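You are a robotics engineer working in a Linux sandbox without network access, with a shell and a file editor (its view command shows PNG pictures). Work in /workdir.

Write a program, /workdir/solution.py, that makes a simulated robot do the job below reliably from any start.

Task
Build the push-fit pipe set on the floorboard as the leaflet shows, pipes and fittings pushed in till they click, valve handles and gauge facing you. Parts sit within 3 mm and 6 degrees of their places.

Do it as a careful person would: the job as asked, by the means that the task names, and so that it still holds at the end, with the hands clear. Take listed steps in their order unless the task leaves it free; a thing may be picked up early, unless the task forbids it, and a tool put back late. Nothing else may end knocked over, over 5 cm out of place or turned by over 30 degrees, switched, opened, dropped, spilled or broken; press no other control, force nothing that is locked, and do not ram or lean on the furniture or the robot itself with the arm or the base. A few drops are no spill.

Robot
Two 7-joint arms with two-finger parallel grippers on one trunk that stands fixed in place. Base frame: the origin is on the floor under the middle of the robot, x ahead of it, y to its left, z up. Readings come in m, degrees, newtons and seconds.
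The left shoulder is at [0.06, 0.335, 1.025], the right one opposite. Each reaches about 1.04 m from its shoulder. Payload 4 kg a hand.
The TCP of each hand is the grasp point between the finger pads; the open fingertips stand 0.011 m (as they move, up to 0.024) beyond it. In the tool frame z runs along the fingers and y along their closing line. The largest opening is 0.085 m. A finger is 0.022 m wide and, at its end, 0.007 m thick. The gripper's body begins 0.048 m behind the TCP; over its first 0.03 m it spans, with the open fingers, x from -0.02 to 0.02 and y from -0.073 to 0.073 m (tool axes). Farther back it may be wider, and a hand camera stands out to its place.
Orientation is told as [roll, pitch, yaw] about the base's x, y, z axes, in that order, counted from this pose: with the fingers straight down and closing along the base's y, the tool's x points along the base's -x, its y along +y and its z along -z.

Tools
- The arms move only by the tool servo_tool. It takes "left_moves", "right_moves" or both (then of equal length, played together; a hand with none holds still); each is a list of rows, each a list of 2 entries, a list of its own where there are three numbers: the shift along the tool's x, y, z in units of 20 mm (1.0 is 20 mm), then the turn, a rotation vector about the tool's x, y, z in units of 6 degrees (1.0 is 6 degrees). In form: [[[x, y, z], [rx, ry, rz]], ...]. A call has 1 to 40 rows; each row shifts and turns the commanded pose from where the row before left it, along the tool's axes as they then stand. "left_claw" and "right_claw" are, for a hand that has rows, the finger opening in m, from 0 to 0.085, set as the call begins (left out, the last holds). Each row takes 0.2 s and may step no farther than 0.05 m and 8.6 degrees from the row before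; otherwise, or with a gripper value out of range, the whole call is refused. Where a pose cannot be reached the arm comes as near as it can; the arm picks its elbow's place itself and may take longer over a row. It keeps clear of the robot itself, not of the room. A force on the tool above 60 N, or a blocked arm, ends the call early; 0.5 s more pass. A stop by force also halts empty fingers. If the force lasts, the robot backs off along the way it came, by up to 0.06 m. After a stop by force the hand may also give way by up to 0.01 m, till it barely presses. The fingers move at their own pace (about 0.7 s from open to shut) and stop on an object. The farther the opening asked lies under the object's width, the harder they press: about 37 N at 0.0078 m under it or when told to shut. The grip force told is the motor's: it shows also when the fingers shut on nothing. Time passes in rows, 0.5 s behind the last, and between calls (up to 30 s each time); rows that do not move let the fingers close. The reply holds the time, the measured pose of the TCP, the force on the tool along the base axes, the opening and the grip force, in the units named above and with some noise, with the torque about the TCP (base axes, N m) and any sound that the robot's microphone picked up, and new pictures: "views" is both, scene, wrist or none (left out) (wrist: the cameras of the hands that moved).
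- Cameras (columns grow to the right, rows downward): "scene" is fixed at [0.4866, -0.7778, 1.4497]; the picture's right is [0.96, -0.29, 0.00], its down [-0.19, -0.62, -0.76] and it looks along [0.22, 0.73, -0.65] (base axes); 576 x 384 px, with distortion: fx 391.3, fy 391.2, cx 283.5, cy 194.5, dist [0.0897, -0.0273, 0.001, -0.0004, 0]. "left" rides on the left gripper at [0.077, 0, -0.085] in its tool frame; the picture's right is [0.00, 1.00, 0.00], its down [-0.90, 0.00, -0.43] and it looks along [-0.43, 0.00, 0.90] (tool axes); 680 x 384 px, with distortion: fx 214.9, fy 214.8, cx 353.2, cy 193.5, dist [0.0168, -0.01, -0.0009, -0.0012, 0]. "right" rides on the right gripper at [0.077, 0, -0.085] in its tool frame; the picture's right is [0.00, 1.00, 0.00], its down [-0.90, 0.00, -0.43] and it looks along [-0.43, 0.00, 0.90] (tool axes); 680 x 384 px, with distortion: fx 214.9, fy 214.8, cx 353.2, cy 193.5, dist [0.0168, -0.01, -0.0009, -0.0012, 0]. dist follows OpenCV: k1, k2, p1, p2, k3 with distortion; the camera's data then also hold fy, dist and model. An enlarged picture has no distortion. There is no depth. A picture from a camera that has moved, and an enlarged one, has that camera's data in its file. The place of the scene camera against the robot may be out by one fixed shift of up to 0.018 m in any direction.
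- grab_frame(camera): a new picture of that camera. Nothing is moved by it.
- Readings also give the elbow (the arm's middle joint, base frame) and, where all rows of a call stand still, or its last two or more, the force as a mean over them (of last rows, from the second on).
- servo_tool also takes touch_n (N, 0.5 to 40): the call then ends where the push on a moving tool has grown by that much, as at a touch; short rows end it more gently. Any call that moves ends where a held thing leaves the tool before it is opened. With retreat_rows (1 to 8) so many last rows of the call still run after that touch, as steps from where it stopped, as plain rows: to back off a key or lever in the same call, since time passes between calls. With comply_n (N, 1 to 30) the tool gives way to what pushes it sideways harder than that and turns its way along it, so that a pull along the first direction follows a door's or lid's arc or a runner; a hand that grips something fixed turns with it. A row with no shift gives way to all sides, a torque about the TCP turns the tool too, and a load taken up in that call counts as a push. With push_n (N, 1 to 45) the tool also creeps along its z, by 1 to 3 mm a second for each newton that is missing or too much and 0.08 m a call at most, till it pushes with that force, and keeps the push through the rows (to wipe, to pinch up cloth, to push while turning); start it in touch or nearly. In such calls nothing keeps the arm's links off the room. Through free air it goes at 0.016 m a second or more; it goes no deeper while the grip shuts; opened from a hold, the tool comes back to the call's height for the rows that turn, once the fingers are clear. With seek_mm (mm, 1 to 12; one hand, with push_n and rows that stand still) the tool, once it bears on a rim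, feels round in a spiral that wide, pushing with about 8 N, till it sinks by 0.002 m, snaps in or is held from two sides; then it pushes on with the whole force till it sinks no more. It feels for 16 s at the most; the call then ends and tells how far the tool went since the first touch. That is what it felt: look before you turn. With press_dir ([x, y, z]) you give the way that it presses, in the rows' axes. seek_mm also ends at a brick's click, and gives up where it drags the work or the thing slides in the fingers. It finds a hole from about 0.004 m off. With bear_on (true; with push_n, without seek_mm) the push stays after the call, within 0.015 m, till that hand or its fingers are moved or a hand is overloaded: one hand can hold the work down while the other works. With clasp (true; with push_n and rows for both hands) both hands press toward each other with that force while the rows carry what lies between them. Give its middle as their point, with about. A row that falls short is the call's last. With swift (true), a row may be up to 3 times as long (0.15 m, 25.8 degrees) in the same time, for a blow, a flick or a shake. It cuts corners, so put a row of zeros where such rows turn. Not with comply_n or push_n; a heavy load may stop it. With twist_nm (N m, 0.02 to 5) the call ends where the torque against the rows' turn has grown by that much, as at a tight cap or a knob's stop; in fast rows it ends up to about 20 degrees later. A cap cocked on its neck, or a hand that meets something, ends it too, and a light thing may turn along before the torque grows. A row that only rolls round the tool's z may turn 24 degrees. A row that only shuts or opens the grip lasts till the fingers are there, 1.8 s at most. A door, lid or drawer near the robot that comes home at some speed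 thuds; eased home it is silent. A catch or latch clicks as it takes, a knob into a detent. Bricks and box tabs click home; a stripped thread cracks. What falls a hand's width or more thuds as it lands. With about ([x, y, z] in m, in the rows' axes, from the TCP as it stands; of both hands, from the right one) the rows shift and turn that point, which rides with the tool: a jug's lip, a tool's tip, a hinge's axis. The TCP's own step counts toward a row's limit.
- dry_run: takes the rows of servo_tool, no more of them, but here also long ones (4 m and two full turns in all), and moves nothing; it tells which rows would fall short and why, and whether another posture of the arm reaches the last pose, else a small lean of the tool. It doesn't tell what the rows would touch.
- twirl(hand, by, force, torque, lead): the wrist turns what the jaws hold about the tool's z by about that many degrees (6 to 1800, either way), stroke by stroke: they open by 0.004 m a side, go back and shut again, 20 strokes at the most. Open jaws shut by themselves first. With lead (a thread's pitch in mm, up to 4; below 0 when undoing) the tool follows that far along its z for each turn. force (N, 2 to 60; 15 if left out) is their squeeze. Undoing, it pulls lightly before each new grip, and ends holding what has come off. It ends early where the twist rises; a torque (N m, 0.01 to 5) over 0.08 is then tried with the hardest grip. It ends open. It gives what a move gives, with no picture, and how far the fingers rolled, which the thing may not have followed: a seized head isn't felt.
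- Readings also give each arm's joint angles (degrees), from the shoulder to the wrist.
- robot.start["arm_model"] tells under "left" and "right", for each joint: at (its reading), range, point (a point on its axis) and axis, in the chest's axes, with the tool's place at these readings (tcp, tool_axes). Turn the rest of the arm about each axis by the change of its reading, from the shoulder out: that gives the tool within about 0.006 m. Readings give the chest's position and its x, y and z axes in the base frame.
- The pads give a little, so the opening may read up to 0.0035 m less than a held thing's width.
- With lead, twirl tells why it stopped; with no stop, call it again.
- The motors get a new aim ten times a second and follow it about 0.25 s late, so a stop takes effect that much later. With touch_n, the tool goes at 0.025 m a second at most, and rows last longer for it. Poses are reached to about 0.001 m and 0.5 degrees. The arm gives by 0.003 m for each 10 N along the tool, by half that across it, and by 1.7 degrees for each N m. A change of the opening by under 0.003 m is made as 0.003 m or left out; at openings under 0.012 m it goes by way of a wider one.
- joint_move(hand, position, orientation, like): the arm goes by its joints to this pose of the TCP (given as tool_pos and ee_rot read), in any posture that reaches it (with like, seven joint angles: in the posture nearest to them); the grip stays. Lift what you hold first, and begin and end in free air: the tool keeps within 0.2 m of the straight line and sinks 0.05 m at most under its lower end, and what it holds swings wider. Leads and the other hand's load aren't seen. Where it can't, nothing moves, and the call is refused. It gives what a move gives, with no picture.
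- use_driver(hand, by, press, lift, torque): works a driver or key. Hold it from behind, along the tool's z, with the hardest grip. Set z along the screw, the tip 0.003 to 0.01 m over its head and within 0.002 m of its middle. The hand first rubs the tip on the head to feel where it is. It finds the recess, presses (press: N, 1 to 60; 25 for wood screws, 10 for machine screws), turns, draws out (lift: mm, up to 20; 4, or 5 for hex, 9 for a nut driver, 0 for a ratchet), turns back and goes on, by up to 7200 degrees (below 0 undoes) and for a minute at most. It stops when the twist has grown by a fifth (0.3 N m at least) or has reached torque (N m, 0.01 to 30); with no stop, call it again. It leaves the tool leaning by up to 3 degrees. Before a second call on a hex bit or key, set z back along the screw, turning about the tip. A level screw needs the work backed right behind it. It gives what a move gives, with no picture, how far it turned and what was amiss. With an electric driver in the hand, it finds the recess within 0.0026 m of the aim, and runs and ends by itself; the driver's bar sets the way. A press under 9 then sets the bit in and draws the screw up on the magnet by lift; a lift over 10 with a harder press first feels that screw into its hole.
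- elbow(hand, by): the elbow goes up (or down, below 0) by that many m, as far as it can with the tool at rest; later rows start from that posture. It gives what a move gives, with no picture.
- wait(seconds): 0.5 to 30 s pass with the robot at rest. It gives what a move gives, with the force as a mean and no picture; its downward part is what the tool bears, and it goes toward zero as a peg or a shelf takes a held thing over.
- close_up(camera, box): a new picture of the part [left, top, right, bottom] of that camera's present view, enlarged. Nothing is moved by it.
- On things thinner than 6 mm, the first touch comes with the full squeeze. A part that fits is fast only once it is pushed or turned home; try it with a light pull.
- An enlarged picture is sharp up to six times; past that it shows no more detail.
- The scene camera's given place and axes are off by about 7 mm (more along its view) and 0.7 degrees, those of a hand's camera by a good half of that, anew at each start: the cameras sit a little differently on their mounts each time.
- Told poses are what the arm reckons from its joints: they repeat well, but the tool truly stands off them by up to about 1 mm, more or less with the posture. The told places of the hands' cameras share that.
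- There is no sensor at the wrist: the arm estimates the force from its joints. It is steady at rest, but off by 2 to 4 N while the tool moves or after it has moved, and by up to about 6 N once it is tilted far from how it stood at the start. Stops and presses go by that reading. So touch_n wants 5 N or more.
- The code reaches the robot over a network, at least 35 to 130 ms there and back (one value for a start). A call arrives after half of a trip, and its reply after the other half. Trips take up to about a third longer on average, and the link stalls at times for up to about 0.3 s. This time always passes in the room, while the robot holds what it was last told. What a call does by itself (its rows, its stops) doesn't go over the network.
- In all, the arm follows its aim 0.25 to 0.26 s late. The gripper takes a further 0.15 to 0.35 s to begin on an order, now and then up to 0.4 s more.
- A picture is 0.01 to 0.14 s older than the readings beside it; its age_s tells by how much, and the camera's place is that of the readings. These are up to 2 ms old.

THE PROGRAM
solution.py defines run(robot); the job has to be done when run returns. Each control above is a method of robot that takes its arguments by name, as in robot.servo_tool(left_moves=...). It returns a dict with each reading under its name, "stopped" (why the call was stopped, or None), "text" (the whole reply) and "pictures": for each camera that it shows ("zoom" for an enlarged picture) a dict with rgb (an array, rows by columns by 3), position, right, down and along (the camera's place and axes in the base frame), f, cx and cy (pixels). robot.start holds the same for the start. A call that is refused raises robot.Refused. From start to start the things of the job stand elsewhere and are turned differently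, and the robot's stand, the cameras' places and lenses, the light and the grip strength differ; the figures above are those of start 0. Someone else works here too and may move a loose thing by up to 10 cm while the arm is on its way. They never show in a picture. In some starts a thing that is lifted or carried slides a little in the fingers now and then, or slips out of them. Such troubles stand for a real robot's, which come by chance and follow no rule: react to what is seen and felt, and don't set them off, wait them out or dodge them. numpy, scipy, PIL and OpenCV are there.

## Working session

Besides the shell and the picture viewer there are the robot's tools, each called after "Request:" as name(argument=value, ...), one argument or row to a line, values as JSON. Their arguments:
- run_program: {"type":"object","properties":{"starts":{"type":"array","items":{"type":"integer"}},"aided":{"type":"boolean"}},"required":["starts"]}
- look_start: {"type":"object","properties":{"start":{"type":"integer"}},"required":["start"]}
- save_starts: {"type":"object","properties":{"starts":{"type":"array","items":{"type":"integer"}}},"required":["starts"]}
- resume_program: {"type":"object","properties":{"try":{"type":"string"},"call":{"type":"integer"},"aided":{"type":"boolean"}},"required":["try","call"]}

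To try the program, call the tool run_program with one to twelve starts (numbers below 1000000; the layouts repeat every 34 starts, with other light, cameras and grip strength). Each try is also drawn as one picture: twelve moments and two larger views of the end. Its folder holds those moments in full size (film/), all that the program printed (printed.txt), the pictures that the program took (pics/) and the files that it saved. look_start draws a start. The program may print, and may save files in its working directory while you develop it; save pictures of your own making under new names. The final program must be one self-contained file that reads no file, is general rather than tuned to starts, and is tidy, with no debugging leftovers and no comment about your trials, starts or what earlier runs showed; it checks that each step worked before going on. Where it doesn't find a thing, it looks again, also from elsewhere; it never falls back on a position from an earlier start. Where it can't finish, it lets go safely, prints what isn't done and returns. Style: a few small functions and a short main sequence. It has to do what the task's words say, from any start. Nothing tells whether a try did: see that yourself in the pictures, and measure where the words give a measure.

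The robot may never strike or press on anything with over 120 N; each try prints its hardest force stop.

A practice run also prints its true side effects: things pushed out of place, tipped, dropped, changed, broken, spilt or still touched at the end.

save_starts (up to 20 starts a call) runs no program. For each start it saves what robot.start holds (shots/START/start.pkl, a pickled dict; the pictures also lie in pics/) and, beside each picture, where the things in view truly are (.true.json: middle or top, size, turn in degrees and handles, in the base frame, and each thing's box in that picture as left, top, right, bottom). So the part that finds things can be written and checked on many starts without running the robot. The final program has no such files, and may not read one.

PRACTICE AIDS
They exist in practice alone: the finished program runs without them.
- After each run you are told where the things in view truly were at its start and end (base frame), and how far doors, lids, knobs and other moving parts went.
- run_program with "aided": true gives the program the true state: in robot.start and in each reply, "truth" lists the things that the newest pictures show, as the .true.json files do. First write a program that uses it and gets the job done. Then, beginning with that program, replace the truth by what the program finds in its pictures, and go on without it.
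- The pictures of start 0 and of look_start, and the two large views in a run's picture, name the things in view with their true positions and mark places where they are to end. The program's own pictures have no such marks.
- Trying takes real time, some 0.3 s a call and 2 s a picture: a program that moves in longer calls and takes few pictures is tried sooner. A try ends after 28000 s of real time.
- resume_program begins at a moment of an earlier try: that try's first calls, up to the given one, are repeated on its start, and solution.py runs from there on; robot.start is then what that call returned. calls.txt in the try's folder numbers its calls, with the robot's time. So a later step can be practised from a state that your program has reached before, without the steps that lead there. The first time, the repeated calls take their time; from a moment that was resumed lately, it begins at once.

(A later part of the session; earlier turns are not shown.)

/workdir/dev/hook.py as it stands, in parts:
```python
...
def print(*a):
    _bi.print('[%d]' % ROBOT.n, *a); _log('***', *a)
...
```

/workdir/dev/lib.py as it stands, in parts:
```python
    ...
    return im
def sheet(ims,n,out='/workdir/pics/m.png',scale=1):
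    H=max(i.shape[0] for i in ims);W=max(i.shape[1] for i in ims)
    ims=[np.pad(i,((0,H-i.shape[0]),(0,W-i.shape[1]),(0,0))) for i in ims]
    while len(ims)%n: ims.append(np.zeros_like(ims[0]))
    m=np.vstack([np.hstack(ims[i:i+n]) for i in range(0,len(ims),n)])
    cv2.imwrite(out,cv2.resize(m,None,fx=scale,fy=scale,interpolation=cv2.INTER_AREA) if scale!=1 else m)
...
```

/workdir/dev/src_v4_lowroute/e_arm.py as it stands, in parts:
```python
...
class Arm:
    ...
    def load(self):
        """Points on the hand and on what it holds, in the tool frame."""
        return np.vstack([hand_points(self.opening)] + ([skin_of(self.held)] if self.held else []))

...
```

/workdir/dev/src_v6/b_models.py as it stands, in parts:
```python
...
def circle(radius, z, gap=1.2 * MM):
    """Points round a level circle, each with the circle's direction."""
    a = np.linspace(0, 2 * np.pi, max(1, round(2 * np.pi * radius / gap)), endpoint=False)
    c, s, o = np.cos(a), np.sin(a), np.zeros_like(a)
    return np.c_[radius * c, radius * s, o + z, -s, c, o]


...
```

Request:
run_program(
  starts=[20,21,22,23,24,25],
  aided=false,
)

```text
start 20: the program ran to its end; ended at 764 s after 436 calls; force stops 0; side effects: none; picture: runs/041_start20/film.png
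truly, at the start (base frame, m): thin pipe collar middle [0.73, 0.381, 0.745], turned -58.0 degrees; thin pipe insert middle [0.642, 0.267, 0.762], turned -90.0 degrees; wide pipe collar middle [0.572, -0.214, 0.745], turned -93.0 degrees; wide pipe insert middle [0.698, 0.197, 0.762], turned -90.0 degrees; wide pipe collar middle [0.596, 0.378, 0.745], turned -107.0 degrees; wide pipe insert middle [0.698, 0.267, 0.762], turned -90.0 degrees; thin pipe collar middle [0.64, -0.316, 0.745], turned -59.0 degrees; thin pipe insert middle [0.642, 0.197, 0.762], turned -90.0 degrees; thin red pipe middle [0.775, 0.225, 0.79], turned -90.0 degrees; push-fit stop end middle [0.75, -0.466, 0.755], turned -103.0 degrees; wide red pipe middle [0.835, 0.315, 0.802], turned -90.0 degrees; red service valve middle [0.822, -0.203, 0.776], turned -52.0 degrees; wide blue pipe middle [0.835, 0.225, 0.802], turned -90.0 degrees; blue service valve middle [0.695, -0.245, 0.776], turned -61.0 degrees; thin blue pipe middle [0.775, 0.315, 0.79], turned -90.0 degrees; push-fit stop end middle [0.753, -0.312, 0.755], turned -82.0 degrees
truly, at the end (base frame, m): thin pipe collar middle [0.705, -0.148, 0.803], turned -53.0 degrees; thin pipe insert middle [0.705, -0.148, 0.84], turned -90.0 degrees; wide pipe collar middle [0.706, 0.013, 0.803], turned -98.0 degrees; wide pipe insert middle [0.705, 0.013, 0.864], turned -91.0 degrees; wide pipe collar middle [0.705, -0.073, 0.803], turned -107.0 degrees; wide pipe insert middle [0.705, -0.073, 0.864], turned -90.0 degrees; thin pipe collar middle [0.705, 0.088, 0.803], turned -33.0 degrees; thin pipe insert middle [0.705, 0.088, 0.84], turned -90.0 degrees; thin red pipe middle [0.705, 0.088, 0.808], turned -89.0 degrees; push-fit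 stop end middle [0.705, -0.148, 0.85], turned -102.0 degrees; wide red pipe middle [0.705, 0.013, 0.82], turned -80.0 degrees; red service valve middle [0.698, 0.013, 0.891], turned -90.0 degrees; wide blue pipe middle [0.705, -0.073, 0.82], turned -90.0 degrees; blue service valve middle [0.698, -0.073, 0.891], turned -90.0 degrees; thin blue pipe middle [0.705, -0.148, 0.808], turned -90.0 degrees; push-fit stop end middle [0.705, 0.088, 0.85], turned -35.0 degrees
the thin collar slipped out of the fingers
the pipe set is built

start 21: the program ran to its end; ended at 704 s after 408 calls; force stops 0; side effects: none; picture: runs/041_start21/film.png
truly, at the start (base frame, m): thin pipe collar middle [0.694, 0.39, 0.745], turned -72.0 degrees; thin pipe insert middle [0.642, 0.267, 0.762], turned -90.0 degrees; wide pipe collar middle [0.579, -0.137, 0.745], turned -95.0 degrees; wide pipe insert middle [0.698, 0.197, 0.762], turned -90.0 degrees; wide pipe collar middle [0.567, 0.278, 0.745], turned -61.0 degrees; wide pipe insert middle [0.698, 0.267, 0.762], turned -90.0 degrees; thin pipe collar middle [0.556, -0.333, 0.745], turned -104.0 degrees; thin pipe insert middle [0.642, 0.197, 0.762], turned -90.0 degrees; thin red pipe middle [0.775, 0.225, 0.79], turned -90.0 degrees; push-fit stop end middle [0.604, -0.398, 0.755], turned -72.0 degrees; wide red pipe middle [0.835, 0.315, 0.802], turned -90.0 degrees; red service valve middle [0.695, -0.333, 0.776], turned -97.0 degrees; wide blue pipe middle [0.835, 0.225, 0.802], turned -90.0 degrees; blue service valve middle [0.701, -0.243, 0.776], turned -104.0 degrees; thin blue pipe middle [0.775, 0.315, 0.79], turned -90.0 degrees; push-fit stop end middle [0.721, -0.419, 0.755], turned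 -72.0 degrees
truly, at the end (base frame, m): thin pipe collar middle [0.705, 0.087, 0.803], turned -89.0 degrees; thin pipe insert middle [0.705, -0.148, 0.84], turned -88.0 degrees; wide pipe collar middle [0.705, 0.012, 0.803], turned -96.0 degrees; wide pipe insert middle [0.705, 0.012, 0.864], turned -90.0 degrees; wide pipe collar middle [0.705, -0.074, 0.803], turned -61.0 degrees; wide pipe insert middle [0.705, -0.073, 0.864], turned -92.0 degrees; thin pipe collar middle [0.705, -0.148, 0.803], turned -89.0 degrees; thin pipe insert middle [0.705, 0.088, 0.84], turned -92.0 degrees; thin red pipe middle [0.705, 0.088, 0.808], turned -90.0 degrees; push-fit stop end middle [0.705, 0.088, 0.85], turned -73.0 degrees; wide red pipe middle [0.705, 0.013, 0.82], turned -90.0 degrees; red service valve middle [0.698, 0.013, 0.891], turned -93.0 degrees; wide blue pipe middle [0.705, -0.073, 0.82], turned -90.0 degrees; blue service valve middle [0.698, -0.073, 0.891], turned -90.0 degrees; thin blue pipe middle [0.705, -0.148, 0.808], turned -90.0 degrees; push-fit stop end middle [0.705, -0.148, 0.85], turned -104.0 degrees
the pipe set is built

start 22: the program ran to its end; ended at 689 s after 410 calls; force stops 0; side effects: none; picture: runs/041_start22/film.png
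truly, at the start (base frame, m): thin pipe collar middle [0.716, 0.358, 0.745], turned -72.0 degrees; thin pipe insert middle [0.642, 0.267, 0.762], turned -90.0 degrees; wide pipe collar middle [0.708, -0.28, 0.745], turned -64.0 degrees; wide pipe insert middle [0.698, 0.197, 0.762], turned -90.0 degrees; wide pipe collar middle [0.616, 0.362, 0.745], turned -84.0 degrees; wide pipe insert middle [0.698, 0.267, 0.762], turned -90.0 degrees; thin pipe collar middle [0.551, -0.255, 0.745], turned -96.0 degrees; thin pipe insert middle [0.642, 0.197, 0.762], turned -90.0 degrees; thin red pipe middle [0.775, 0.225, 0.79], turned -90.0 degrees; push-fit stop end middle [0.626, -0.464, 0.755], turned -113.0 degrees; wide red pipe middle [0.835, 0.315, 0.802], turned -90.0 degrees; red service valve middle [0.71, -0.356, 0.776], turned -67.0 degrees; wide blue pipe middle [0.835, 0.225, 0.802], turned -90.0 degrees; blue service valve middle [0.776, -0.16, 0.776], turned -60.0 degrees; thin blue pipe middle [0.775, 0.315, 0.79], turned -90.0 degrees; push-fit stop end middle [0.735, -0.443, 0.755], turned -88.0 degrees
truly, at the end (base frame, m): thin pipe collar middle [0.705, 0.088, 0.803], turned -87.0 degrees; thin pipe insert middle [0.705, -0.148, 0.84], turned -89.0 degrees; wide pipe collar middle [0.705, 0.012, 0.803], turned -64.0 degrees; wide pipe insert middle [0.705, 0.013, 0.864], turned -88.0 degrees; wide pipe collar middle [0.705, -0.074, 0.803], turned -84.0 degrees; wide pipe insert middle [0.705, -0.073, 0.864], turned -90.0 degrees; thin pipe collar middle [0.705, -0.148, 0.803], turned -81.0 degrees; thin pipe insert middle [0.705, 0.088, 0.84], turned -88.0 degrees; thin red pipe middle [0.705, 0.088, 0.808], turned -90.0 degrees; push-fit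 stop end middle [0.705, -0.148, 0.85], turned -112.0 degrees; wide red pipe middle [0.705, 0.013, 0.82], turned -90.0 degrees; red service valve middle [0.698, 0.013, 0.891], turned -93.0 degrees; wide blue pipe middle [0.705, -0.073, 0.82], turned -90.0 degrees; blue service valve middle [0.698, -0.073, 0.891], turned -90.0 degrees; thin blue pipe middle [0.705, -0.148, 0.808], turned -90.0 degrees; push-fit stop end middle [0.705, 0.088, 0.85], turned -103.0 degrees
the pipe set is built

start 23: the program ran to its end; ended at 673 s after 425 calls; force stops 0; side effects: none; picture: runs/041_start23/film.png
truly, at the start (base frame, m): thin pipe collar middle [0.784, 0.386, 0.745], turned -111.0 degrees; thin pipe insert middle [0.642, 0.267, 0.762], turned -90.0 degrees; wide pipe collar middle [0.747, -0.267, 0.745], turned -76.0 degrees; wide pipe insert middle [0.698, 0.197, 0.762], turned -90.0 degrees; wide pipe collar middle [0.595, 0.339, 0.745], turned -78.0 degrees; wide pipe insert middle [0.698, 0.267, 0.762], turned -90.0 degrees; thin pipe collar middle [0.624, -0.309, 0.745], turned -118.0 degrees; thin pipe insert middle [0.642, 0.197, 0.762], turned -90.0 degrees; thin red pipe middle [0.775, 0.225, 0.79], turned -90.0 degrees; push-fit stop end middle [0.591, -0.447, 0.755], turned -105.0 degrees; wide red pipe middle [0.835, 0.315, 0.802], turned -90.0 degrees; red service valve middle [0.73, -0.335, 0.776], turned -74.0 degrees; wide blue pipe middle [0.835, 0.225, 0.802], turned -90.0 degrees; blue service valve middle [0.64, -0.133, 0.776], turned -88.0 degrees; thin blue pipe middle [0.775, 0.315, 0.79], turned -90.0 degrees; push-fit stop end middle [0.692, -0.414, 0.755], turned -82.0 degrees
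truly, at the end (base frame, m): thin pipe collar middle [0.705, 0.088, 0.803], turned -125.0 degrees; thin pipe insert middle [0.678, -0.11, 0.746], turned -58.0 degrees; wide pipe collar middle [0.705, 0.013, 0.803], turned -9.0 degrees; wide pipe insert middle [0.705, 0.013, 0.864], turned -90.0 degrees; wide pipe collar middle [0.705, -0.073, 0.803], turned -75.0 degrees; wide pipe insert middle [0.705, -0.073, 0.864], turned -91.0 degrees; thin pipe collar middle [0.706, -0.148, 0.803], turned -103.0 degrees; thin pipe insert middle [0.705, 0.087, 0.84], turned -90.0 degrees; thin red pipe middle [0.705, 0.088, 0.808], turned -90.0 degrees; push-fit stop end middle [0.591, -0.447, 0.755], turned -105.0 degrees; wide red pipe middle [0.705, 0.013, 0.82], turned -107.0 degrees; red service valve middle [0.73, -0.335, 0.776], turned -74.0 degrees; wide blue pipe middle [0.705, -0.073, 0.82], turned -90.0 degrees; blue service valve middle [0.64, -0.133, 0.776], turned -88.0 degrees; thin blue pipe middle [0.705, -0.148, 0.808], turned -90.0 degrees; push-fit stop end middle [0.692, -0.414, 0.755], turned -82.0 degrees
the thin insert slipped out of the fingers
the thin insert could not be fitted
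not fitted: thin insert, stop end, stop end, red valve, blue valve, gauge loop

start 24: the program ran to its end; ended at 712 s after 412 calls; force stops 0; side effects: none; picture: runs/041_start24/film.png
truly, at the start (base frame, m): thin pipe collar middle [0.668, 0.335, 0.745], turned -63.0 degrees; thin pipe insert middle [0.642, 0.267, 0.762], turned -90.0 degrees; wide pipe collar middle [0.577, -0.246, 0.745], turned -93.0 degrees; wide pipe insert middle [0.698, 0.197, 0.762], turned -90.0 degrees; wide pipe collar middle [0.582, 0.3, 0.745], turned -76.0 degrees; wide pipe insert middle [0.698, 0.267, 0.762], turned -90.0 degrees; thin pipe collar middle [0.615, -0.314, 0.745], turned -91.0 degrees; thin pipe insert middle [0.642, 0.197, 0.762], turned -90.0 degrees; thin red pipe middle [0.775, 0.225, 0.79], turned -90.0 degrees; push-fit stop end middle [0.61, -0.399, 0.755], turned -63.0 degrees; wide red pipe middle [0.835, 0.315, 0.802], turned -90.0 degrees; red service valve middle [0.718, -0.321, 0.776], turned -90.0 degrees; wide blue pipe middle [0.835, 0.225, 0.802], turned -90.0 degrees; blue service valve middle [0.63, -0.162, 0.776], turned -85.0 degrees; thin blue pipe middle [0.775, 0.315, 0.79], turned -90.0 degrees; copper test loop middle [0.825, -0.331, 0.801], turned -90.0 degrees
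truly, at the end (base frame, m): thin pipe collar middle [0.705, 0.088, 0.803], turned -33.0 degrees; thin pipe insert middle [0.705, -0.148, 0.84], turned -90.0 degrees; wide pipe collar middle [0.705, 0.013, 0.803], turned -94.0 degrees; wide pipe insert middle [0.705, 0.013, 0.864], turned -83.0 degrees; wide pipe collar middle [0.705, -0.073, 0.803], turned -75.0 degrees; wide pipe insert middle [0.705, -0.073, 0.864], turned -90.0 degrees; thin pipe collar middle [0.705, -0.148, 0.803], turned -76.0 degrees; thin pipe insert middle [0.705, 0.088, 0.84], turned -92.0 degrees; thin red pipe middle [0.705, 0.088, 0.808], turned -90.0 degrees; push-fit stop end middle [0.705, -0.148, 0.85], turned -63.0 degrees; wide red pipe middle [0.705, 0.013, 0.82], turned -90.0 degrees; red service valve middle [0.698, 0.013, 0.891], turned -89.0 degrees; wide blue pipe middle [0.705, -0.073, 0.82], turned -90.0 degrees; blue service valve middle [0.698, -0.073, 0.891], turned -92.0 degrees; thin blue pipe middle [0.705, -0.148, 0.808], turned -90.0 degrees; push-fit stop end middle [0.705, 0.088, 0.85], turned -164.0 degrees
the pipe set is built

start 25: the program ran to its end; ended at 704 s after 411 calls; force stops 0; side effects: none; picture: runs/041_start25/film.png
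truly, at the start (base frame, m): thin pipe collar middle [0.759, 0.366, 0.745], turned -70.0 degrees; thin pipe insert middle [0.642, 0.267, 0.762], turned -90.0 degrees; wide pipe collar middle [0.626, -0.249, 0.745], turned -69.0 degrees; wide pipe insert middle [0.698, 0.197, 0.762], turned -90.0 degrees; wide pipe collar middle [0.611, 0.336, 0.745], turned -112.0 degrees; wide pipe insert middle [0.698, 0.267, 0.762], turned -90.0 degrees; thin pipe collar middle [0.72, -0.36, 0.745], turned -89.0 degrees; thin pipe insert middle [0.642, 0.197, 0.762], turned -90.0 degrees; thin red pipe middle [0.775, 0.225, 0.79], turned -90.0 degrees; push-fit stop end middle [0.675, -0.464, 0.755], turned -78.0 degrees; wide red pipe middle [0.835, 0.315, 0.802], turned -90.0 degrees; red service valve middle [0.807, -0.234, 0.776], turned -89.0 degrees; wide blue pipe middle [0.835, 0.225, 0.802], turned -90.0 degrees; blue service valve middle [0.715, -0.259, 0.776], turned -112.0 degrees; thin blue pipe middle [0.775, 0.315, 0.79], turned -90.0 degrees; push-fit stop end middle [0.747, -0.466, 0.755], turned -95.0 degrees
truly, at the end (base frame, m): thin pipe collar middle [0.705, -0.148, 0.803], turned -10.0 degrees; wide pipe collar middle [0.705, 0.013, 0.803], turned -70.0 degrees; wide pipe collar middle [0.705, -0.073, 0.803], turned -111.0 degrees; thin pipe collar middle [0.705, 0.087, 0.803], turned -89.0 degrees; thin pipe insert middle [0.705, 0.088, 0.84], turned -90.0 degrees; thin red pipe middle [0.705, 0.088, 0.808], turned -91.0 degrees; push-fit stop end middle [0.705, 0.088, 0.85], turned -78.0 degrees; wide red pipe middle [0.705, 0.013, 0.82], turned -90.0 degrees; red service valve middle [0.698, 0.013, 0.891], turned -92.0 degrees; wide blue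 pipe middle [0.705, -0.073, 0.82], turned -90.0 degrees; blue service valve middle [0.698, -0.073, 0.891], turned -93.0 degrees; thin blue pipe middle [0.705, -0.148, 0.808], turned -90.0 degrees; push-fit stop end middle [0.705, -0.148, 0.85], turned -96.0 degrees; copper test loop middle [0.705, -0.031, 0.961], turned -90.0 degrees
the pipe set is built
```

View /workdir/runs/041_start23/film.png

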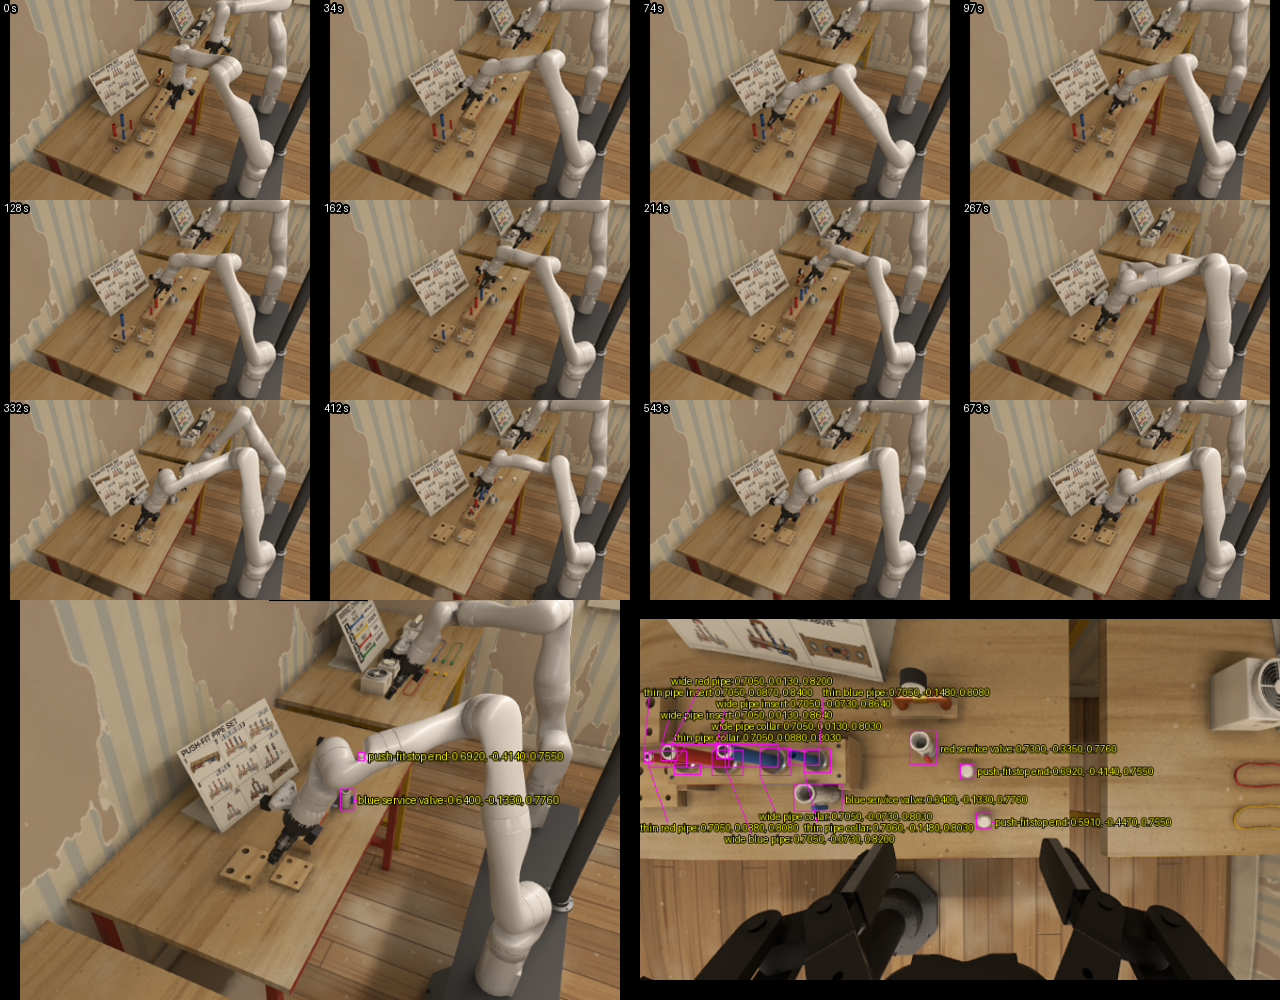

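```bash
cd /workdir/runs/041_start23 && ls . film; ls pics | tail -70 | tr '\n' ' '; sed -n '255,335p' calls.txt | cut -c1-200
```

```text
.:
calls.txt
film
film.png
pics
printed.txt
solution.py

film:
00_0s.png
01_34s.png
02_74s.png
03_97s.png
04_128s.png
05_162s.png
06_214s.png
07_267s.png
08_332s.png
09_412s.png
10_543s.png
11_673s.png
396_zoom.json 396_zoom.png 398_zoom.json 398_zoom.png 400_zoom.json 400_zoom.png 403_zoom.json 403_zoom.png 405_zoom.json 405_zoom.png 408_zoom.json 408_zoom.png 410_zoom.json 410_zoom.png 412_zoom.json 412_zoom.png 414_zoom.json 414_zoom.png 416_zoom.json 416_zoom.png 418_zoom.json 418_zoom.png 420_zoom.json 420_zoom.png 422_zoom.json 422_zoom.png 424_zoom.json 424_zoom.png 427_zoom.json 427_zoom.png 429_zoom.json 429_zoom.png 431_zoom.json 431_zoom.png 434_zoom.json 434_zoom.png 436_zoom.json 436_zoom.png 438_zoom.json 438_zoom.png 440_zoom.json 440_zoom.png 443_zoom.json 443_zoom.png 445_zoom.json 445_zoom.png 447_zoom.json 447_zoom.png 449_zoom.json 449_zoom.png 452_zoom.json 452_zoom.png 454_zoom.json 454_zoom.png 456_zoom.json 456_zoom.png 458_zoom.json 458_zoom.png 460_zoom.json 460_zoom.png 462_zoom.json 462_zoom.png 464_zoom.json 464_zoom.png 466_zoom.json 466_zoom.png 468_zoom.json 468_zoom.png 470_zoom.json 470_zoom.png 255 411.8 s servo_tool
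256 411.9 s close_up
257 414.6 s servo_tool
258 414.6 s close_up
259 417.7 s servo_tool
260 417.7 s close_up
261 419.0 s servo_tool
262 420.6 s servo_tool
263 421.9 s servo_tool
264 423.5 s servo_tool
265 425.9 s servo_tool
266 428.9 s servo_tool
267 428.9 s close_up
268 429.4 s close_up
269 430.8 s servo_tool
270 430.9 s close_up
271 432.5 s servo_tool
272 434.1 s servo_tool
273 435.3 s servo_tool
274 436.4 s servo_tool
275 436.6 s close_up
276 439.9 s servo_tool
277 439.9 s close_up
278 443.8 s servo_tool
279 443.9 s close_up
280 445.2 s servo_tool
281 446.8 s servo_tool
282 448.1 s servo_tool
283 449.7 s servo_tool
284 452.1 s servo_tool
285 455.2 s servo_tool
286 459.6 s servo_tool
287 462.8 s servo_tool
288 462.8 s close_up
289 464.6 s servo_tool
290 464.7 s close_up
291 466.8 s servo_tool
292 466.8 s close_up
293 468.6 s servo_tool
294 468.7 s close_up
295 472.5 s servo_tool
296 472.6 s close_up
297 474.4 s servo_tool
298 474.4 s close_up
299 477.7 s servo_tool
300 477.7 s close_up
301 479.5 s servo_tool
302 479.6 s close_up
303 483.2 s servo_tool
304 483.2 s close_up
305 485.0 s servo_tool
306 485.1 s close_up
307 489.2 s servo_tool
308 489.3 s close_up
309 491.1 s servo_tool
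310 491.1 s close_up
311 495.6 s servo_tool
312 497.4 s servo_tool
313 497.5 s close_up
314 499.4 s servo_tool
315 499.5 s close_up
316 501.9 s servo_tool
317 501.9 s close_up
318 503.9 s servo_tool
319 504.0 s close_up
320 506.6 s servo_tool
321 508.3 s servo_tool
322 508.4 s close_up
323 510.4 s servo_tool
324 510.4 s close_up
325 512.8 s servo_tool
326 512.9 s close_up
327 514.9 s servo_tool
328 514.9 s close_up
329 525.5 s servo_tool
330 525.5 s close_up
331 527.3 s servo_tool
332 527.4 s close_up
333 531.2 s servo_tool
334 531.2 s close_up
335 533.0 s servo_tool
```

```bash
cd /workdir/runs/041_start23 && ls pics | grep png | sed -n '84,135p' | tr '\n' ' '; cat pics/3*_zoom.json | head -30; python - <<'E'
import json,glob,numpy as np,cv2
tgt=np.array([0.678,-0.11,0.746]); ims=[]
for f in sorted(glob.glob('pics/*_zoom.json')):
    n=int(f[5:8])
    if n<310: continue
    j=json.load(open(f)); 
    if n<320: print(n,{k:v for k,v in j.items()})
E
```

```text
308_zoom.png 314_zoom.png 316_zoom.png 318_zoom.png 328_zoom.png 330_zoom.png 332_zoom.png 334_zoom.png 336_zoom.png 338_zoom.png 340_zoom.png 342_zoom.png 344_zoom.png 347_zoom.png 349_zoom.png 351_zoom.png 354_zoom.png 356_zoom.png 358_zoom.png 360_zoom.png 363_zoom.png 365_zoom.png 368_zoom.png 370_zoom.png 372_zoom.png 374_zoom.png 376_zoom.png 378_zoom.png 380_zoom.png 382_zoom.png 386_zoom.png 388_zoom.png 390_zoom.png 392_zoom.png 394_zoom.png 396_zoom.png 398_zoom.png 400_zoom.png 403_zoom.png 405_zoom.png 408_zoom.png 410_zoom.png 412_zoom.png 414_zoom.png 416_zoom.png 418_zoom.png 420_zoom.png 422_zoom.png 424_zoom.png 427_zoom.png 429_zoom.png 431_zoom.png {"position": [0.6683, -0.0745, 1.0569], "right": [0.0007, -1.0, -0.0039], "down": [-0.9852, 0.0001, -0.1714], "along": [0.1714, 0.0039, -0.9852], "f":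 1100.9, "cx": 363.6, "cy": -73.7, "age_s": 0.046}{"position": [0.6684, -0.0742, 1.0571], "right": [0.0008, -1.0, -0.0039], "down": [-0.9852, -0.0001, -0.1714], "along": [0.1714, 0.0039, -0.9852], "f": 1180.1, "cx": 362.4, "cy": 222.3, "age_s": 0.017}{"position": [0.7125, -0.074, 1.0513], "right": [0.0008, -1.0, -0.0042], "down": [-0.9852, -0.0001, -0.1714], "along": [0.1714, 0.0042, -0.9852], "f": 1100.9, "cx": 363.6, "cy": -73.7, "age_s": 0.033}{"position": [0.7111, -0.0751, 1.0342], "right": [0.0005, -1.0, -0.0066], "down": [-0.9832, 0.0008, -0.1829], "along": [0.1829, 0.0066, -0.9832], "f": 801.2, "cx": 353.1, "cy": 6.2, "age_s": 0.039}{"position": [0.5811, 0.2694, 1.0686], "right": [0.0025, -1.0, 0.0022], "down": [-1.0, -0.0025, 0.0084], "along": [-0.0084, -0.0022, -1.0], "f": 413.2, "cx": 341.3, "cy": 272.2, "age_s": 0.022}{"position": [0.6293, 0.2656, 0.9323], "right": [-0.0083, -1.0, 0.0012], "down": [-0.9428, 0.0074, -0.3333], "along": [0.3333, -0.0039, -0.9428], "f": 800.7, "cx": 360.4, "cy": -23.3, "age_s": 0.033}{"position": [0.6225, -0.0779, 1.0696], "right": [-0.0038, -1.0, 0.0039], "down": [-1.0, 0.0038, 0.0039], "along": [-0.0039, -0.0039, -1.0], "f": 313.9, "cx": 280.8, "cy": 223.1, "age_s": 0.039}{"position": [0.5636, -0.1998, 1.0705], "right": [-0.0017, -1.0, -0.0048], "down": [-0.9999, 0.0017, 0.0112], "along": [-0.0112, 0.0048, -0.9999], "f": 314.1, "cx": 400.8, "cy": 281.5, "age_s": 0.047}{"position": [0.634, -0.0946, 1.0699], "right": [0.0065, -1.0, 0.0042], "down": [-0.9999, -0.0065, 0.01], "along": [-0.0099, -0.0043, -0.9999], "f": 881.8, "cx": 156.8, "cy": 292.5, "age_s": 0.033}{"position": [0.5732, -0.2159, 1.0696], "right": [-0.0034, -1.0, -0.0031], "down": [-0.9999, 0.0034, 0.0095], "along": [-0.0095, 0.0031, -0.9999], "f": 882.9, "cx": 532.0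, "cy": 480.2, "age_s": 0.041}{"position": [0.6248, -0.0398, 1.0698], "right": [0.0022, -1.0, -0.0019], "down": [-1.0, -0.0022, 0.0047], "along": [-0.0047, 0.0018, -1.0], "f": 727.9, "cx": 156.8, "cy": 291.7, "age_s": 0.022}{"position": [0.5648, -0.1602, 1.0699], "right": [-0.0059, -1.0, 0.0006], "down": [-0.9999, 0.0059, 0.01], "along": [-0.01, -0.0006, -0.9999], "f": 728.7, "cx": 534.9, "cy": 480.0, "age_s": 0.02}{"position": [0.6462, -0.119, 1.0701], "right": [0.0033, -1.0, 0.0003], "down": [-1.0, -0.0033, 0.009], "along": [-0.0089, -0.0003, -1.0], "f": 836.4, "cx": 154.5, "cy": 293.2, "age_s": 0.047}{"position": [0.5855, -0.2395, 1.0702], "right": [0.0014, -1.0, 0.0016], "down": [-1.0, -0.0014, 0.0077], "along": [-0.0077, -0.0017, -1.0], "f": 840.1, "cx": 532.1, "cy": 479.8, "age_s": 0.022}{"position": [0.5574, -0.0753, 1.0696], "right": [0.0016, -1.0, 0.0021], "down": [-1.0, -0.0015, 0.0076], "along": [-0.0076, -0.0021, -1.0], "f": 836.4, "cx": 156.3, "cy": 293.2, "age_s": 0.017}{"position": [0.5043, -0.1966, 1.0703], "right": [-0.0065, -1.0, 0.0021], "down": [-1.0, 0.0065, 0.006], "along": [-0.006, -0.002, -1.0], "f": 840.3, "cx": 536.0, "cy": 454.6, "age_s": 0.038}{"position": [0.6301, -0.0148, 1.0701], "right": [0.0011, -1.0, 0.0035], "down": [-1.0, -0.0011, 0.0088], "along": [-0.0088, -0.0035, -1.0], "f": 796.5, "cx": 156.0, "cy": 290.3, "age_s": 0.024}{"position": [0.5688, -0.1364, 1.0697], "right": [0.002, -1.0, -0.0056], "down": [-1.0, -0.0021, 0.008], "along": [-0.008, 0.0055, -1.0], "f": 795.2, "cx": 529.1, "cy": 481.0, "age_s": 0.046}{"position": [0.5636, 0.3911, 1.0702], "right": [0.0017, -1.0, -0.0058], "down": [-0.9999, -0.0018, 0.0104], "along": [-0.0104, 0.0058, -0.9999], "f": 424.1, "cx": 339.3, "cy": 298.9, "age_s": 0.02}{"position": [0.7244, 0.3921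, 1.0694], "right": [0.0006, -1.0, 0.0017], "down": [-1.0, -0.0006, 0.0083], "along": [-0.0083, -0.0017, -1.0], "f": 422.8, "cx": 341.2, "cy": 296.6, "age_s": 0.017}{"position": [0.7231, 0.1721, 1.0709], "right": [0.0012, -1.0, 0.0011], "down": [-1.0, -0.0012, 0.0082], "along": [-0.0082, -0.0011, -1.0], "f": 425.2, "cx": 341.3, "cy": 298.2, "age_s": 0.045}{"position": [0.5644, 0.1725, 1.0702], "right": [0.0015, -1.0, 0.0018], "down": [-1.0, -0.0015, 0.0077], "along": [-0.0077, -0.0018, -1.0], "f": 423.9, "cx": 340.2, "cy": 296.9, "age_s": 0.019}{"position": [0.5645, -0.447, 1.0703], "right": [0.003, -1.0, 0.0054], "down": [-1.0, -0.003, 0.005], "along": [-0.005, -0.0054, -1.0], "f": 424.4, "cx": 343.2, "cy": 297.0, "age_s": 0.045}{"position": [0.7256, -0.4474, 1.0694], "right": [0.0009, -1.0, 0.0036], "down": [-1.0, -0.0009, 0.0094], "along": [-0.0094, -0.0036, -1.0], "f": 424.0, "cx": 342.2, "cy": 298.9, "age_s": 0.042}{"position": [0.7272, -0.2285, 1.0711], "right": [-0.0048, -1.0, 0.0009], "down": [-0.9999, 0.0048, 0.009], "along": [-0.009, -0.0009, -1.0], "f": 425.2, "cx": 343.2, "cy": 296.3, "age_s": 0.037}{"position": [0.5649, -0.2283, 1.0705], "right": [0.0019, -1.0, -0.0043], "down": [-0.9999, -0.0019, 0.0105], "along": [-0.0105, 0.0042, -0.9999], "f": 423.9, "cx": 340.2, "cy": 298.9, "age_s": 0.02}{"position": [0.6506, -0.1201, 1.0697], "right": [0.0022, -1.0, -0.0041], "down": [-0.9999, -0.0023, 0.0108], "along": [-0.0109, 0.0041, -0.9999], "f": 856.5, "cx": 155.9, "cy": 293.6, "age_s": 0.046}{"position": [0.5889, -0.2386, 1.071], "right": [-0.0036, -1.0, 0.0031], "down": [-1.0, 0.0036, 0.0063], "along": [-0.0063, -0.0031, -1.0], "f": 864.5, "cx": 531.8, "cy": 478.1, "age_s": 0.043}{"position": [0.7651, -0.1758, 1.0703], "right": [-0.0037, -1.0, 0.0034], "down":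 [-1.0, 0.0038, 0.0067], "along": [-0.0067, -0.0034, -1.0], "f": 1015.0, "cx": 166.5, "cy": 570.8, "age_s": 0.041}{"position": [0.7664, -0.2957, 1.0702], "right": [0.0038, -1.0, -0.0011], "down": [-1.0, -0.0038, 0.0091], "along": [-0.0091, 0.0011, -1.0], "f": 1012.4, "cx": 532.4, "cy": 564.8, "age_s": 0.039}{"position": [0.5052, -0.2356, 1.0701], "right": [0.0038, -1.0, -0.0007], "down": [-0.9999, -0.0038, 0.0095], "along": [-0.0095, 0.0007, -1.0], "f": 1008.5, "cx": 156.2, "cy": 171.2, "age_s": 0.048}{"position": [0.5045, -0.3562, 1.0696], "right": [-0.0038, -1.0, 0.0015], "down": [-0.9999, 0.0038, 0.0092], "along": [-0.0092, -0.0015, -1.0], "f": 1008.5, "cx": 534.1, "cy": 171.2, "age_s": 0.036}{"position": [0.6485, 0.184, 1.069], "right": [0.0009, -1.0, 0.0009], "down": [-1.0, -0.0008, 0.0094], "along": [-0.0094, -0.0009, -1.0], "f": 853.8, "cx": 156.5, "cy": 291.2, "age_s": 0.027}{"position": [0.5888, 0.0644, 1.0699], "right": [0.0004, -1.0, 0.0006], "down": [-1.0, -0.0003, 0.0091], "along": [-0.0091, -0.0006, -1.0], "f": 855.7, "cx": 527.9, "cy": 477.3, "age_s": 0.024}{"position": [0.6994, 0.1881, 1.071], "right": [-0.0012, -1.0, -0.0014], "down": [-1.0, 0.0012, 0.0054], "along": [-0.0054, 0.0014, -1.0], "f": 841.8, "cx": 153.3, "cy": 291.7, "age_s": 0.02}{"position": [0.6389, 0.067, 1.0696], "right": [-0.0009, -1.0, -0.0019], "down": [-1.0, 0.0009, 0.0059], "along": [-0.0059, 0.0019, -1.0], "f": 840.1, "cx": 532.1, "cy": 479.8, "age_s": 0.018}{"position": [0.6039, 0.4622, 1.0695], "right": [-0.0011, -1.0, -0.0015], "down": [-1.0, 0.0011, 0.0056], "along": [-0.0056, 0.0015, -1.0], "f": 423.9, "cx": 340.2, "cy": 296.9, "age_s": 0.02}{"position": [0.7646, 0.4625, 1.0685], "right": [-0.0014, -1.0, 0.0023], "down": [-0.9999, 0.0014, 0.0136], "along": [-0.0136, -0.0023, -0.9999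], "f": 421.6, "cx": 340.2, "cy": 299.2, "age_s": 0.04}{"position": [0.7648, 0.2423, 1.0702], "right": [0.0011, -1.0, 0.0037], "down": [-0.9999, -0.0011, 0.0103], "along": [-0.0103, -0.0037, -0.9999], "f": 425.2, "cx": 341.3, "cy": 298.2, "age_s": 0.035}314 {'position': [0.7111, -0.0751, 1.0342], 'right': [0.0005, -1.0, -0.0066], 'down': [-0.9832, 0.0008, -0.1829], 'along': [0.1829, 0.0066, -0.9832], 'f': 801.2, 'cx': 353.1, 'cy': 6.2, 'age_s': 0.039}
316 {'position': [0.5811, 0.2694, 1.0686], 'right': [0.0025, -1.0, 0.0022], 'down': [-1.0, -0.0025, 0.0084], 'along': [-0.0084, -0.0022, -1.0], 'f': 413.2, 'cx': 341.3, 'cy': 272.2, 'age_s': 0.022}
318 {'position': [0.6293, 0.2656, 0.9323], 'right': [-0.0083, -1.0, 0.0012], 'down': [-0.9428, 0.0074, -0.3333], 'along': [0.3333, -0.0039, -0.9428], 'f': 800.7, 'cx': 360.4, 'cy': -23.3, 'age_s': 0.033}
```

```bash
cd /workdir/runs/041_start23 && python - <<'E'
import json,glob,numpy as np,cv2
tgt=np.array([0.678,-0.11,0.746]); ims=[]
for n in (328,330,332,334,342,344):
    j=json.load(open(f'pics/{n}_zoom.json')); im=cv2.imread(f'pics/{n}_zoom.png')
    q=np.array([j['right'],j['down'],j['along']])@(tgt-j['position']); u=q[:2]/q[2]*j['f']+(j['cx'],j['cy'])
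    cv2.circle(im,tuple(np.round(u).astype(int)),int(0.025*j['f']/q[2]),(255,0,255),1); cv2.putText(im,str(n),(3,14),0,0.5,(0,255,255),1); ims.append(im[:384,:680])
H=max(i.shape[0] for i in ims);W=max(i.shape[1] for i in ims)
ims=[np.pad(i,((0,H-i.shape[0]),(0,W-i.shape[1]),(0,0))) for i in ims]
cv2.imwrite('/workdir/pics/m.png',np.vstack([np.hstack(ims[i:i+2]) for i in range(0,6,2)]))
E
```

```text
(no output)
```

View /workdir/pics/m.png

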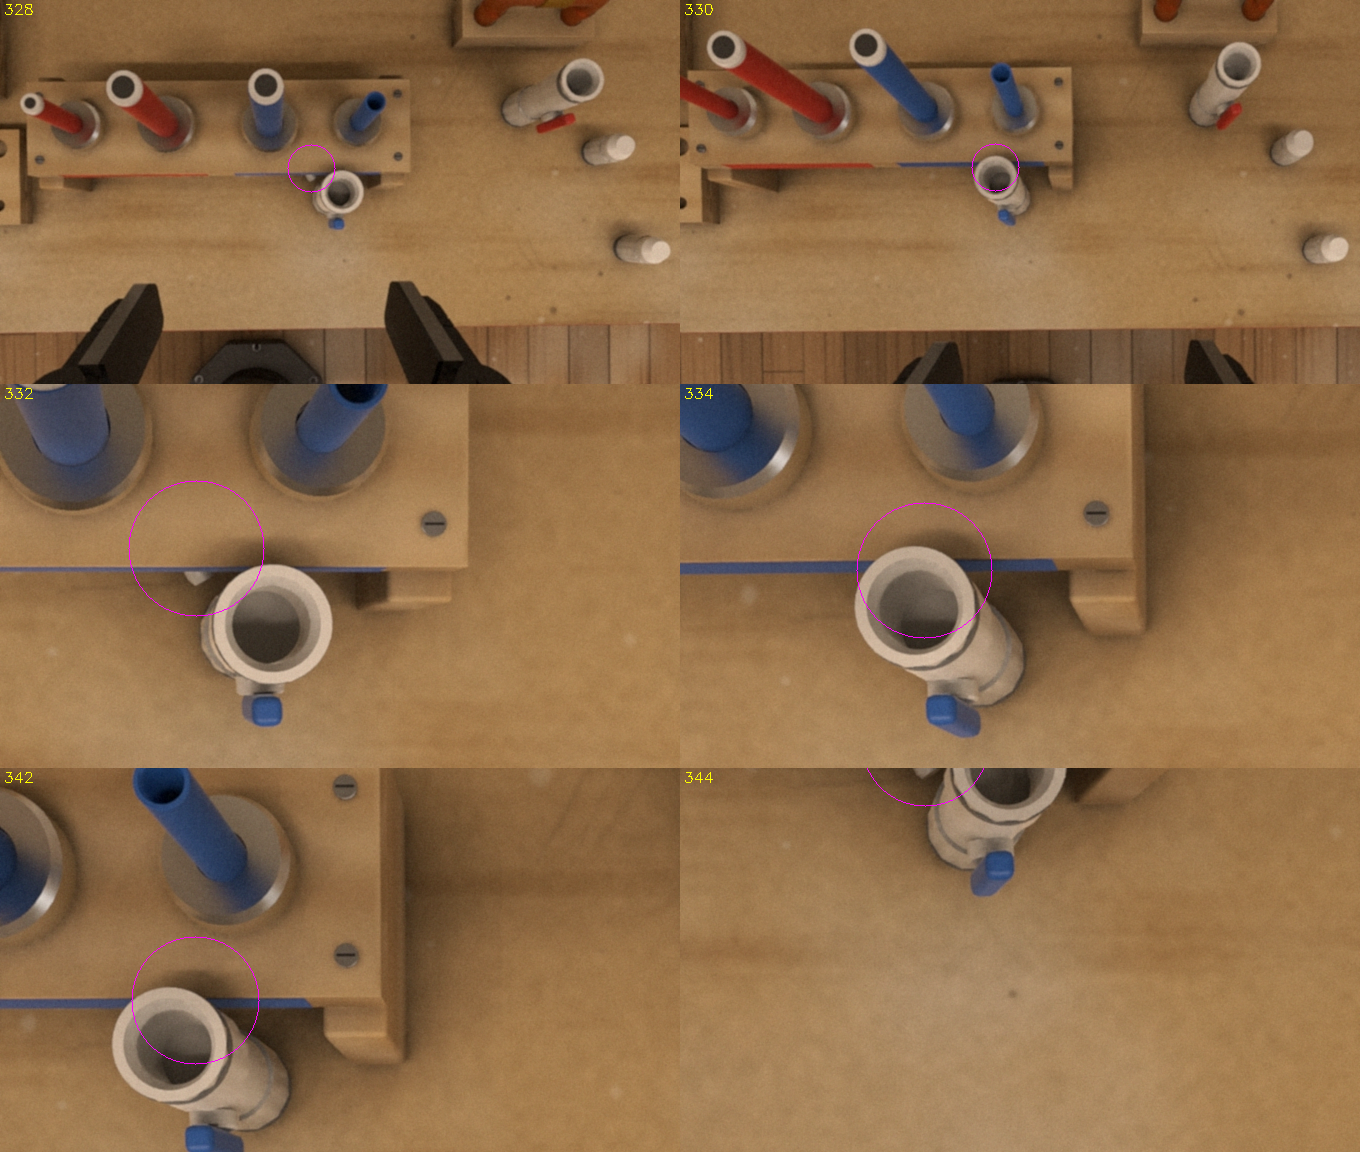

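```bash
cd /workdir && cat dev/falls.py; cat dev/drop2.py; ls runs | wc -l; grep -c "slipped out" runs/*/printed.txt | grep -v ":0" | tr '\n' ' '
```

```text
"""where dropped parts end"""
exec(open('/workdir/dev/lib.py').read())
import re,os
NAMES={'thin collar': 'thin pipe collar', 'wide collar': 'wide pipe collar', 'thin insert': 'thin pipe insert', 'wide insert': 'wide pipe insert', 'stop end': 'push-fit stop end','red valve': 'red service valve', 'blue valve': 'blue service valve', 'gauge loop': 'copper test loop'}
out=ld('/workdir/dev/falls.pk') if os.path.exists('/workdir/dev/falls.pk') else {}
for f in sorted(glob.glob('/workdir/runs/*/printed.txt')):
    d=f.split('/')[-2]
    if d in out: continue
    ev=re.findall(r'\[(\d+)\] (?:the (.*) slipped out|forced drop of the (.*))',open(f).read()); out[d]=[]
    if not ev or not os.path.exists(f'/workdir/runs/{d}/rec.pk'): continue
    R=records(d)
    for n,a,b in ev:
        n=int(n); name=a or b; tn=NAMES.get(name,name); name_,k,r=R[n]; side='left' if 'left_moves' in k else 'right'
        m=n-1 if a else n-2
        while side+'_tool_pos' not in R[m][2]: m-=1
        get=lambda i:[t for t in R[i][2].get('truth') or [] if t['name']==tn]
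        before=get(m); p0=np.array(R[m][2][side+'_tool_pos']); p1=np.array(r[side+'_tool_pos'])
        others=sorted(before,key=lambda t:norm(t['centre']-p0))[1:]
        end=None
        for i in range(n+1,min(n+9,len(R))):
            c=[t for t in get(i) if not any(norm(np.array(t['centre'])-o['centre'])<0.004 for o in others)]
            if c: end=min(c,key=lambda t:norm(t['centre']-p1))
        out[d].append(dict(n=n,name=name,real=bool(a),p0=p0,p1=p1,end=end,stopped=r['stopped'],rows=len(k[side+'_moves']),dt=r['clock']-R[m][2]['clock']))
pickle.dump(out,open('/workdir/dev/falls.pk','wb'))
E=[dict(e,d=d) for d in out for e in out[d]]
if __name__=='__main__':
    for e in E:
        if e['real']: print(e['d'],e['n'],'%-14s'%e['name'],np.round(e['p0']*1000),np.round(e['p1']*1000),'rows',e['rows'],'dt %.1f'%e['dt'],e['end'] and (np.round(np.array(e['end']['centre'])*1000),e['end'].get('tilt')),str(e['stopped'])[:30])
    for k in ('pipe','collar','insert','stop','valve','loop'):
        D=[(norm((e['end']['centre']-e['p1'])[:2]),e['end']['centre'][2]) for e in E if k in e['name'] and e['end']]
        print(k,len(D),np.round(np.percentile([d[0] for d in D],[25,50,75,90,100])*1000),'floor',sum(d[1]<0.5 for d in D))


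# forced drops: each first pick from step FIRST on is dropped with chance P
import random as _random
_P, _FIRST = 0.55, (0, 0, 4, 8, 12)
def _run(robot):
    rnd = _random.Random(int(abs(robot.start['left_tool_pos'][0] * 1e4 + robot.start['right_tool_pos'][1] * 1e5)))
    first = rnd.choice(_FIRST); state = {'left': None}
    move = Arm.move
    def mv(arm, goal, step=0.035, **how):
        if arm.held and state['left'] is not None:
            rows = rows_between(arm.tool, goal, step); t = len(rows) * 0.2 + 0.9
            if t > state['left']:
                n = int(np.clip(state['left'] / 0.2, 1, len(rows))); state['left'] = None
                arm.servo(rows[:n]); kind = arm.held.kind
                arm.held = None; arm.parted = arm.tool[:3, 3]
                arm.servo([STILL] * 2, claw=min(WIDEST, kind.width + 0.02))
                _log('DROP', kind.name, np.round(arm.tool[:3, 3], 3))
                raise Trouble(f'forced drop of the {kind.name}')
            state['left'] -= t
        move(arm, goal, step, **how)
    Arm.move = mv
    feel = Arm.feel
    def fl(arm, goal):
        if arm.held and arm.held.kind is VALVES[0] and _sys._getframe(1).f_code.co_name == 'enter':
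            goal = turned(goal, UP * np.radians(7), arm.part[:3, 3]); arm.move(turned(arm.tool, UP * np.radians(7), arm.part[:3, 3]))
        return feel(arm, goal)
    Arm.feel = fl
    arms, steps = [Arm(robot, side) for side in ('left', 'right')], leaflet()
    for arm in arms:
        arm.wake()
    bench = Bench(arms, steps)
    for i, step in enumerate(steps):
        state['left'] = rnd.uniform(1.0, 4.5) if i >= first and rnd.random() < _P else None
        try:
            build(bench, step)
        except Trouble as t:
            print('FAILED', t); withdraw(bench)
            if step.kind in PIPES or step.kind in VALVES: break
            bench.built.append(Thing(step.kind, bench.board @ step.seat, 1))
    withdraw(bench)
127
runs/020_start0/printed.txt:1 runs/021_start16/printed.txt:1 runs/021_start2/printed.txt:1 runs/022_start35/printed.txt:2 runs/023_start41/printed.txt:1 runs/024_start35/printed.txt:2 runs/024_start36/printed.txt:2 runs/024_start40/printed.txt:2 runs/028_start47/printed.txt:2 runs/030_start52/printed.txt:1 runs/030_start53/printed.txt:3 runs/031_start68/printed.txt:1 runs/031_start73/printed.txt:2 runs/031_start75/printed.txt:4 runs/031_start76/printed.txt:4 runs/035_start105/printed.txt:2 runs/036_start110/printed.txt:1 runs/036_start113/printed.txt:1 runs/037_start116/printed.txt:1 runs/040_start106/printed.txt:1 runs/041_start20/printed.txt:1 runs/041_start23/printed.txt:1 
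```

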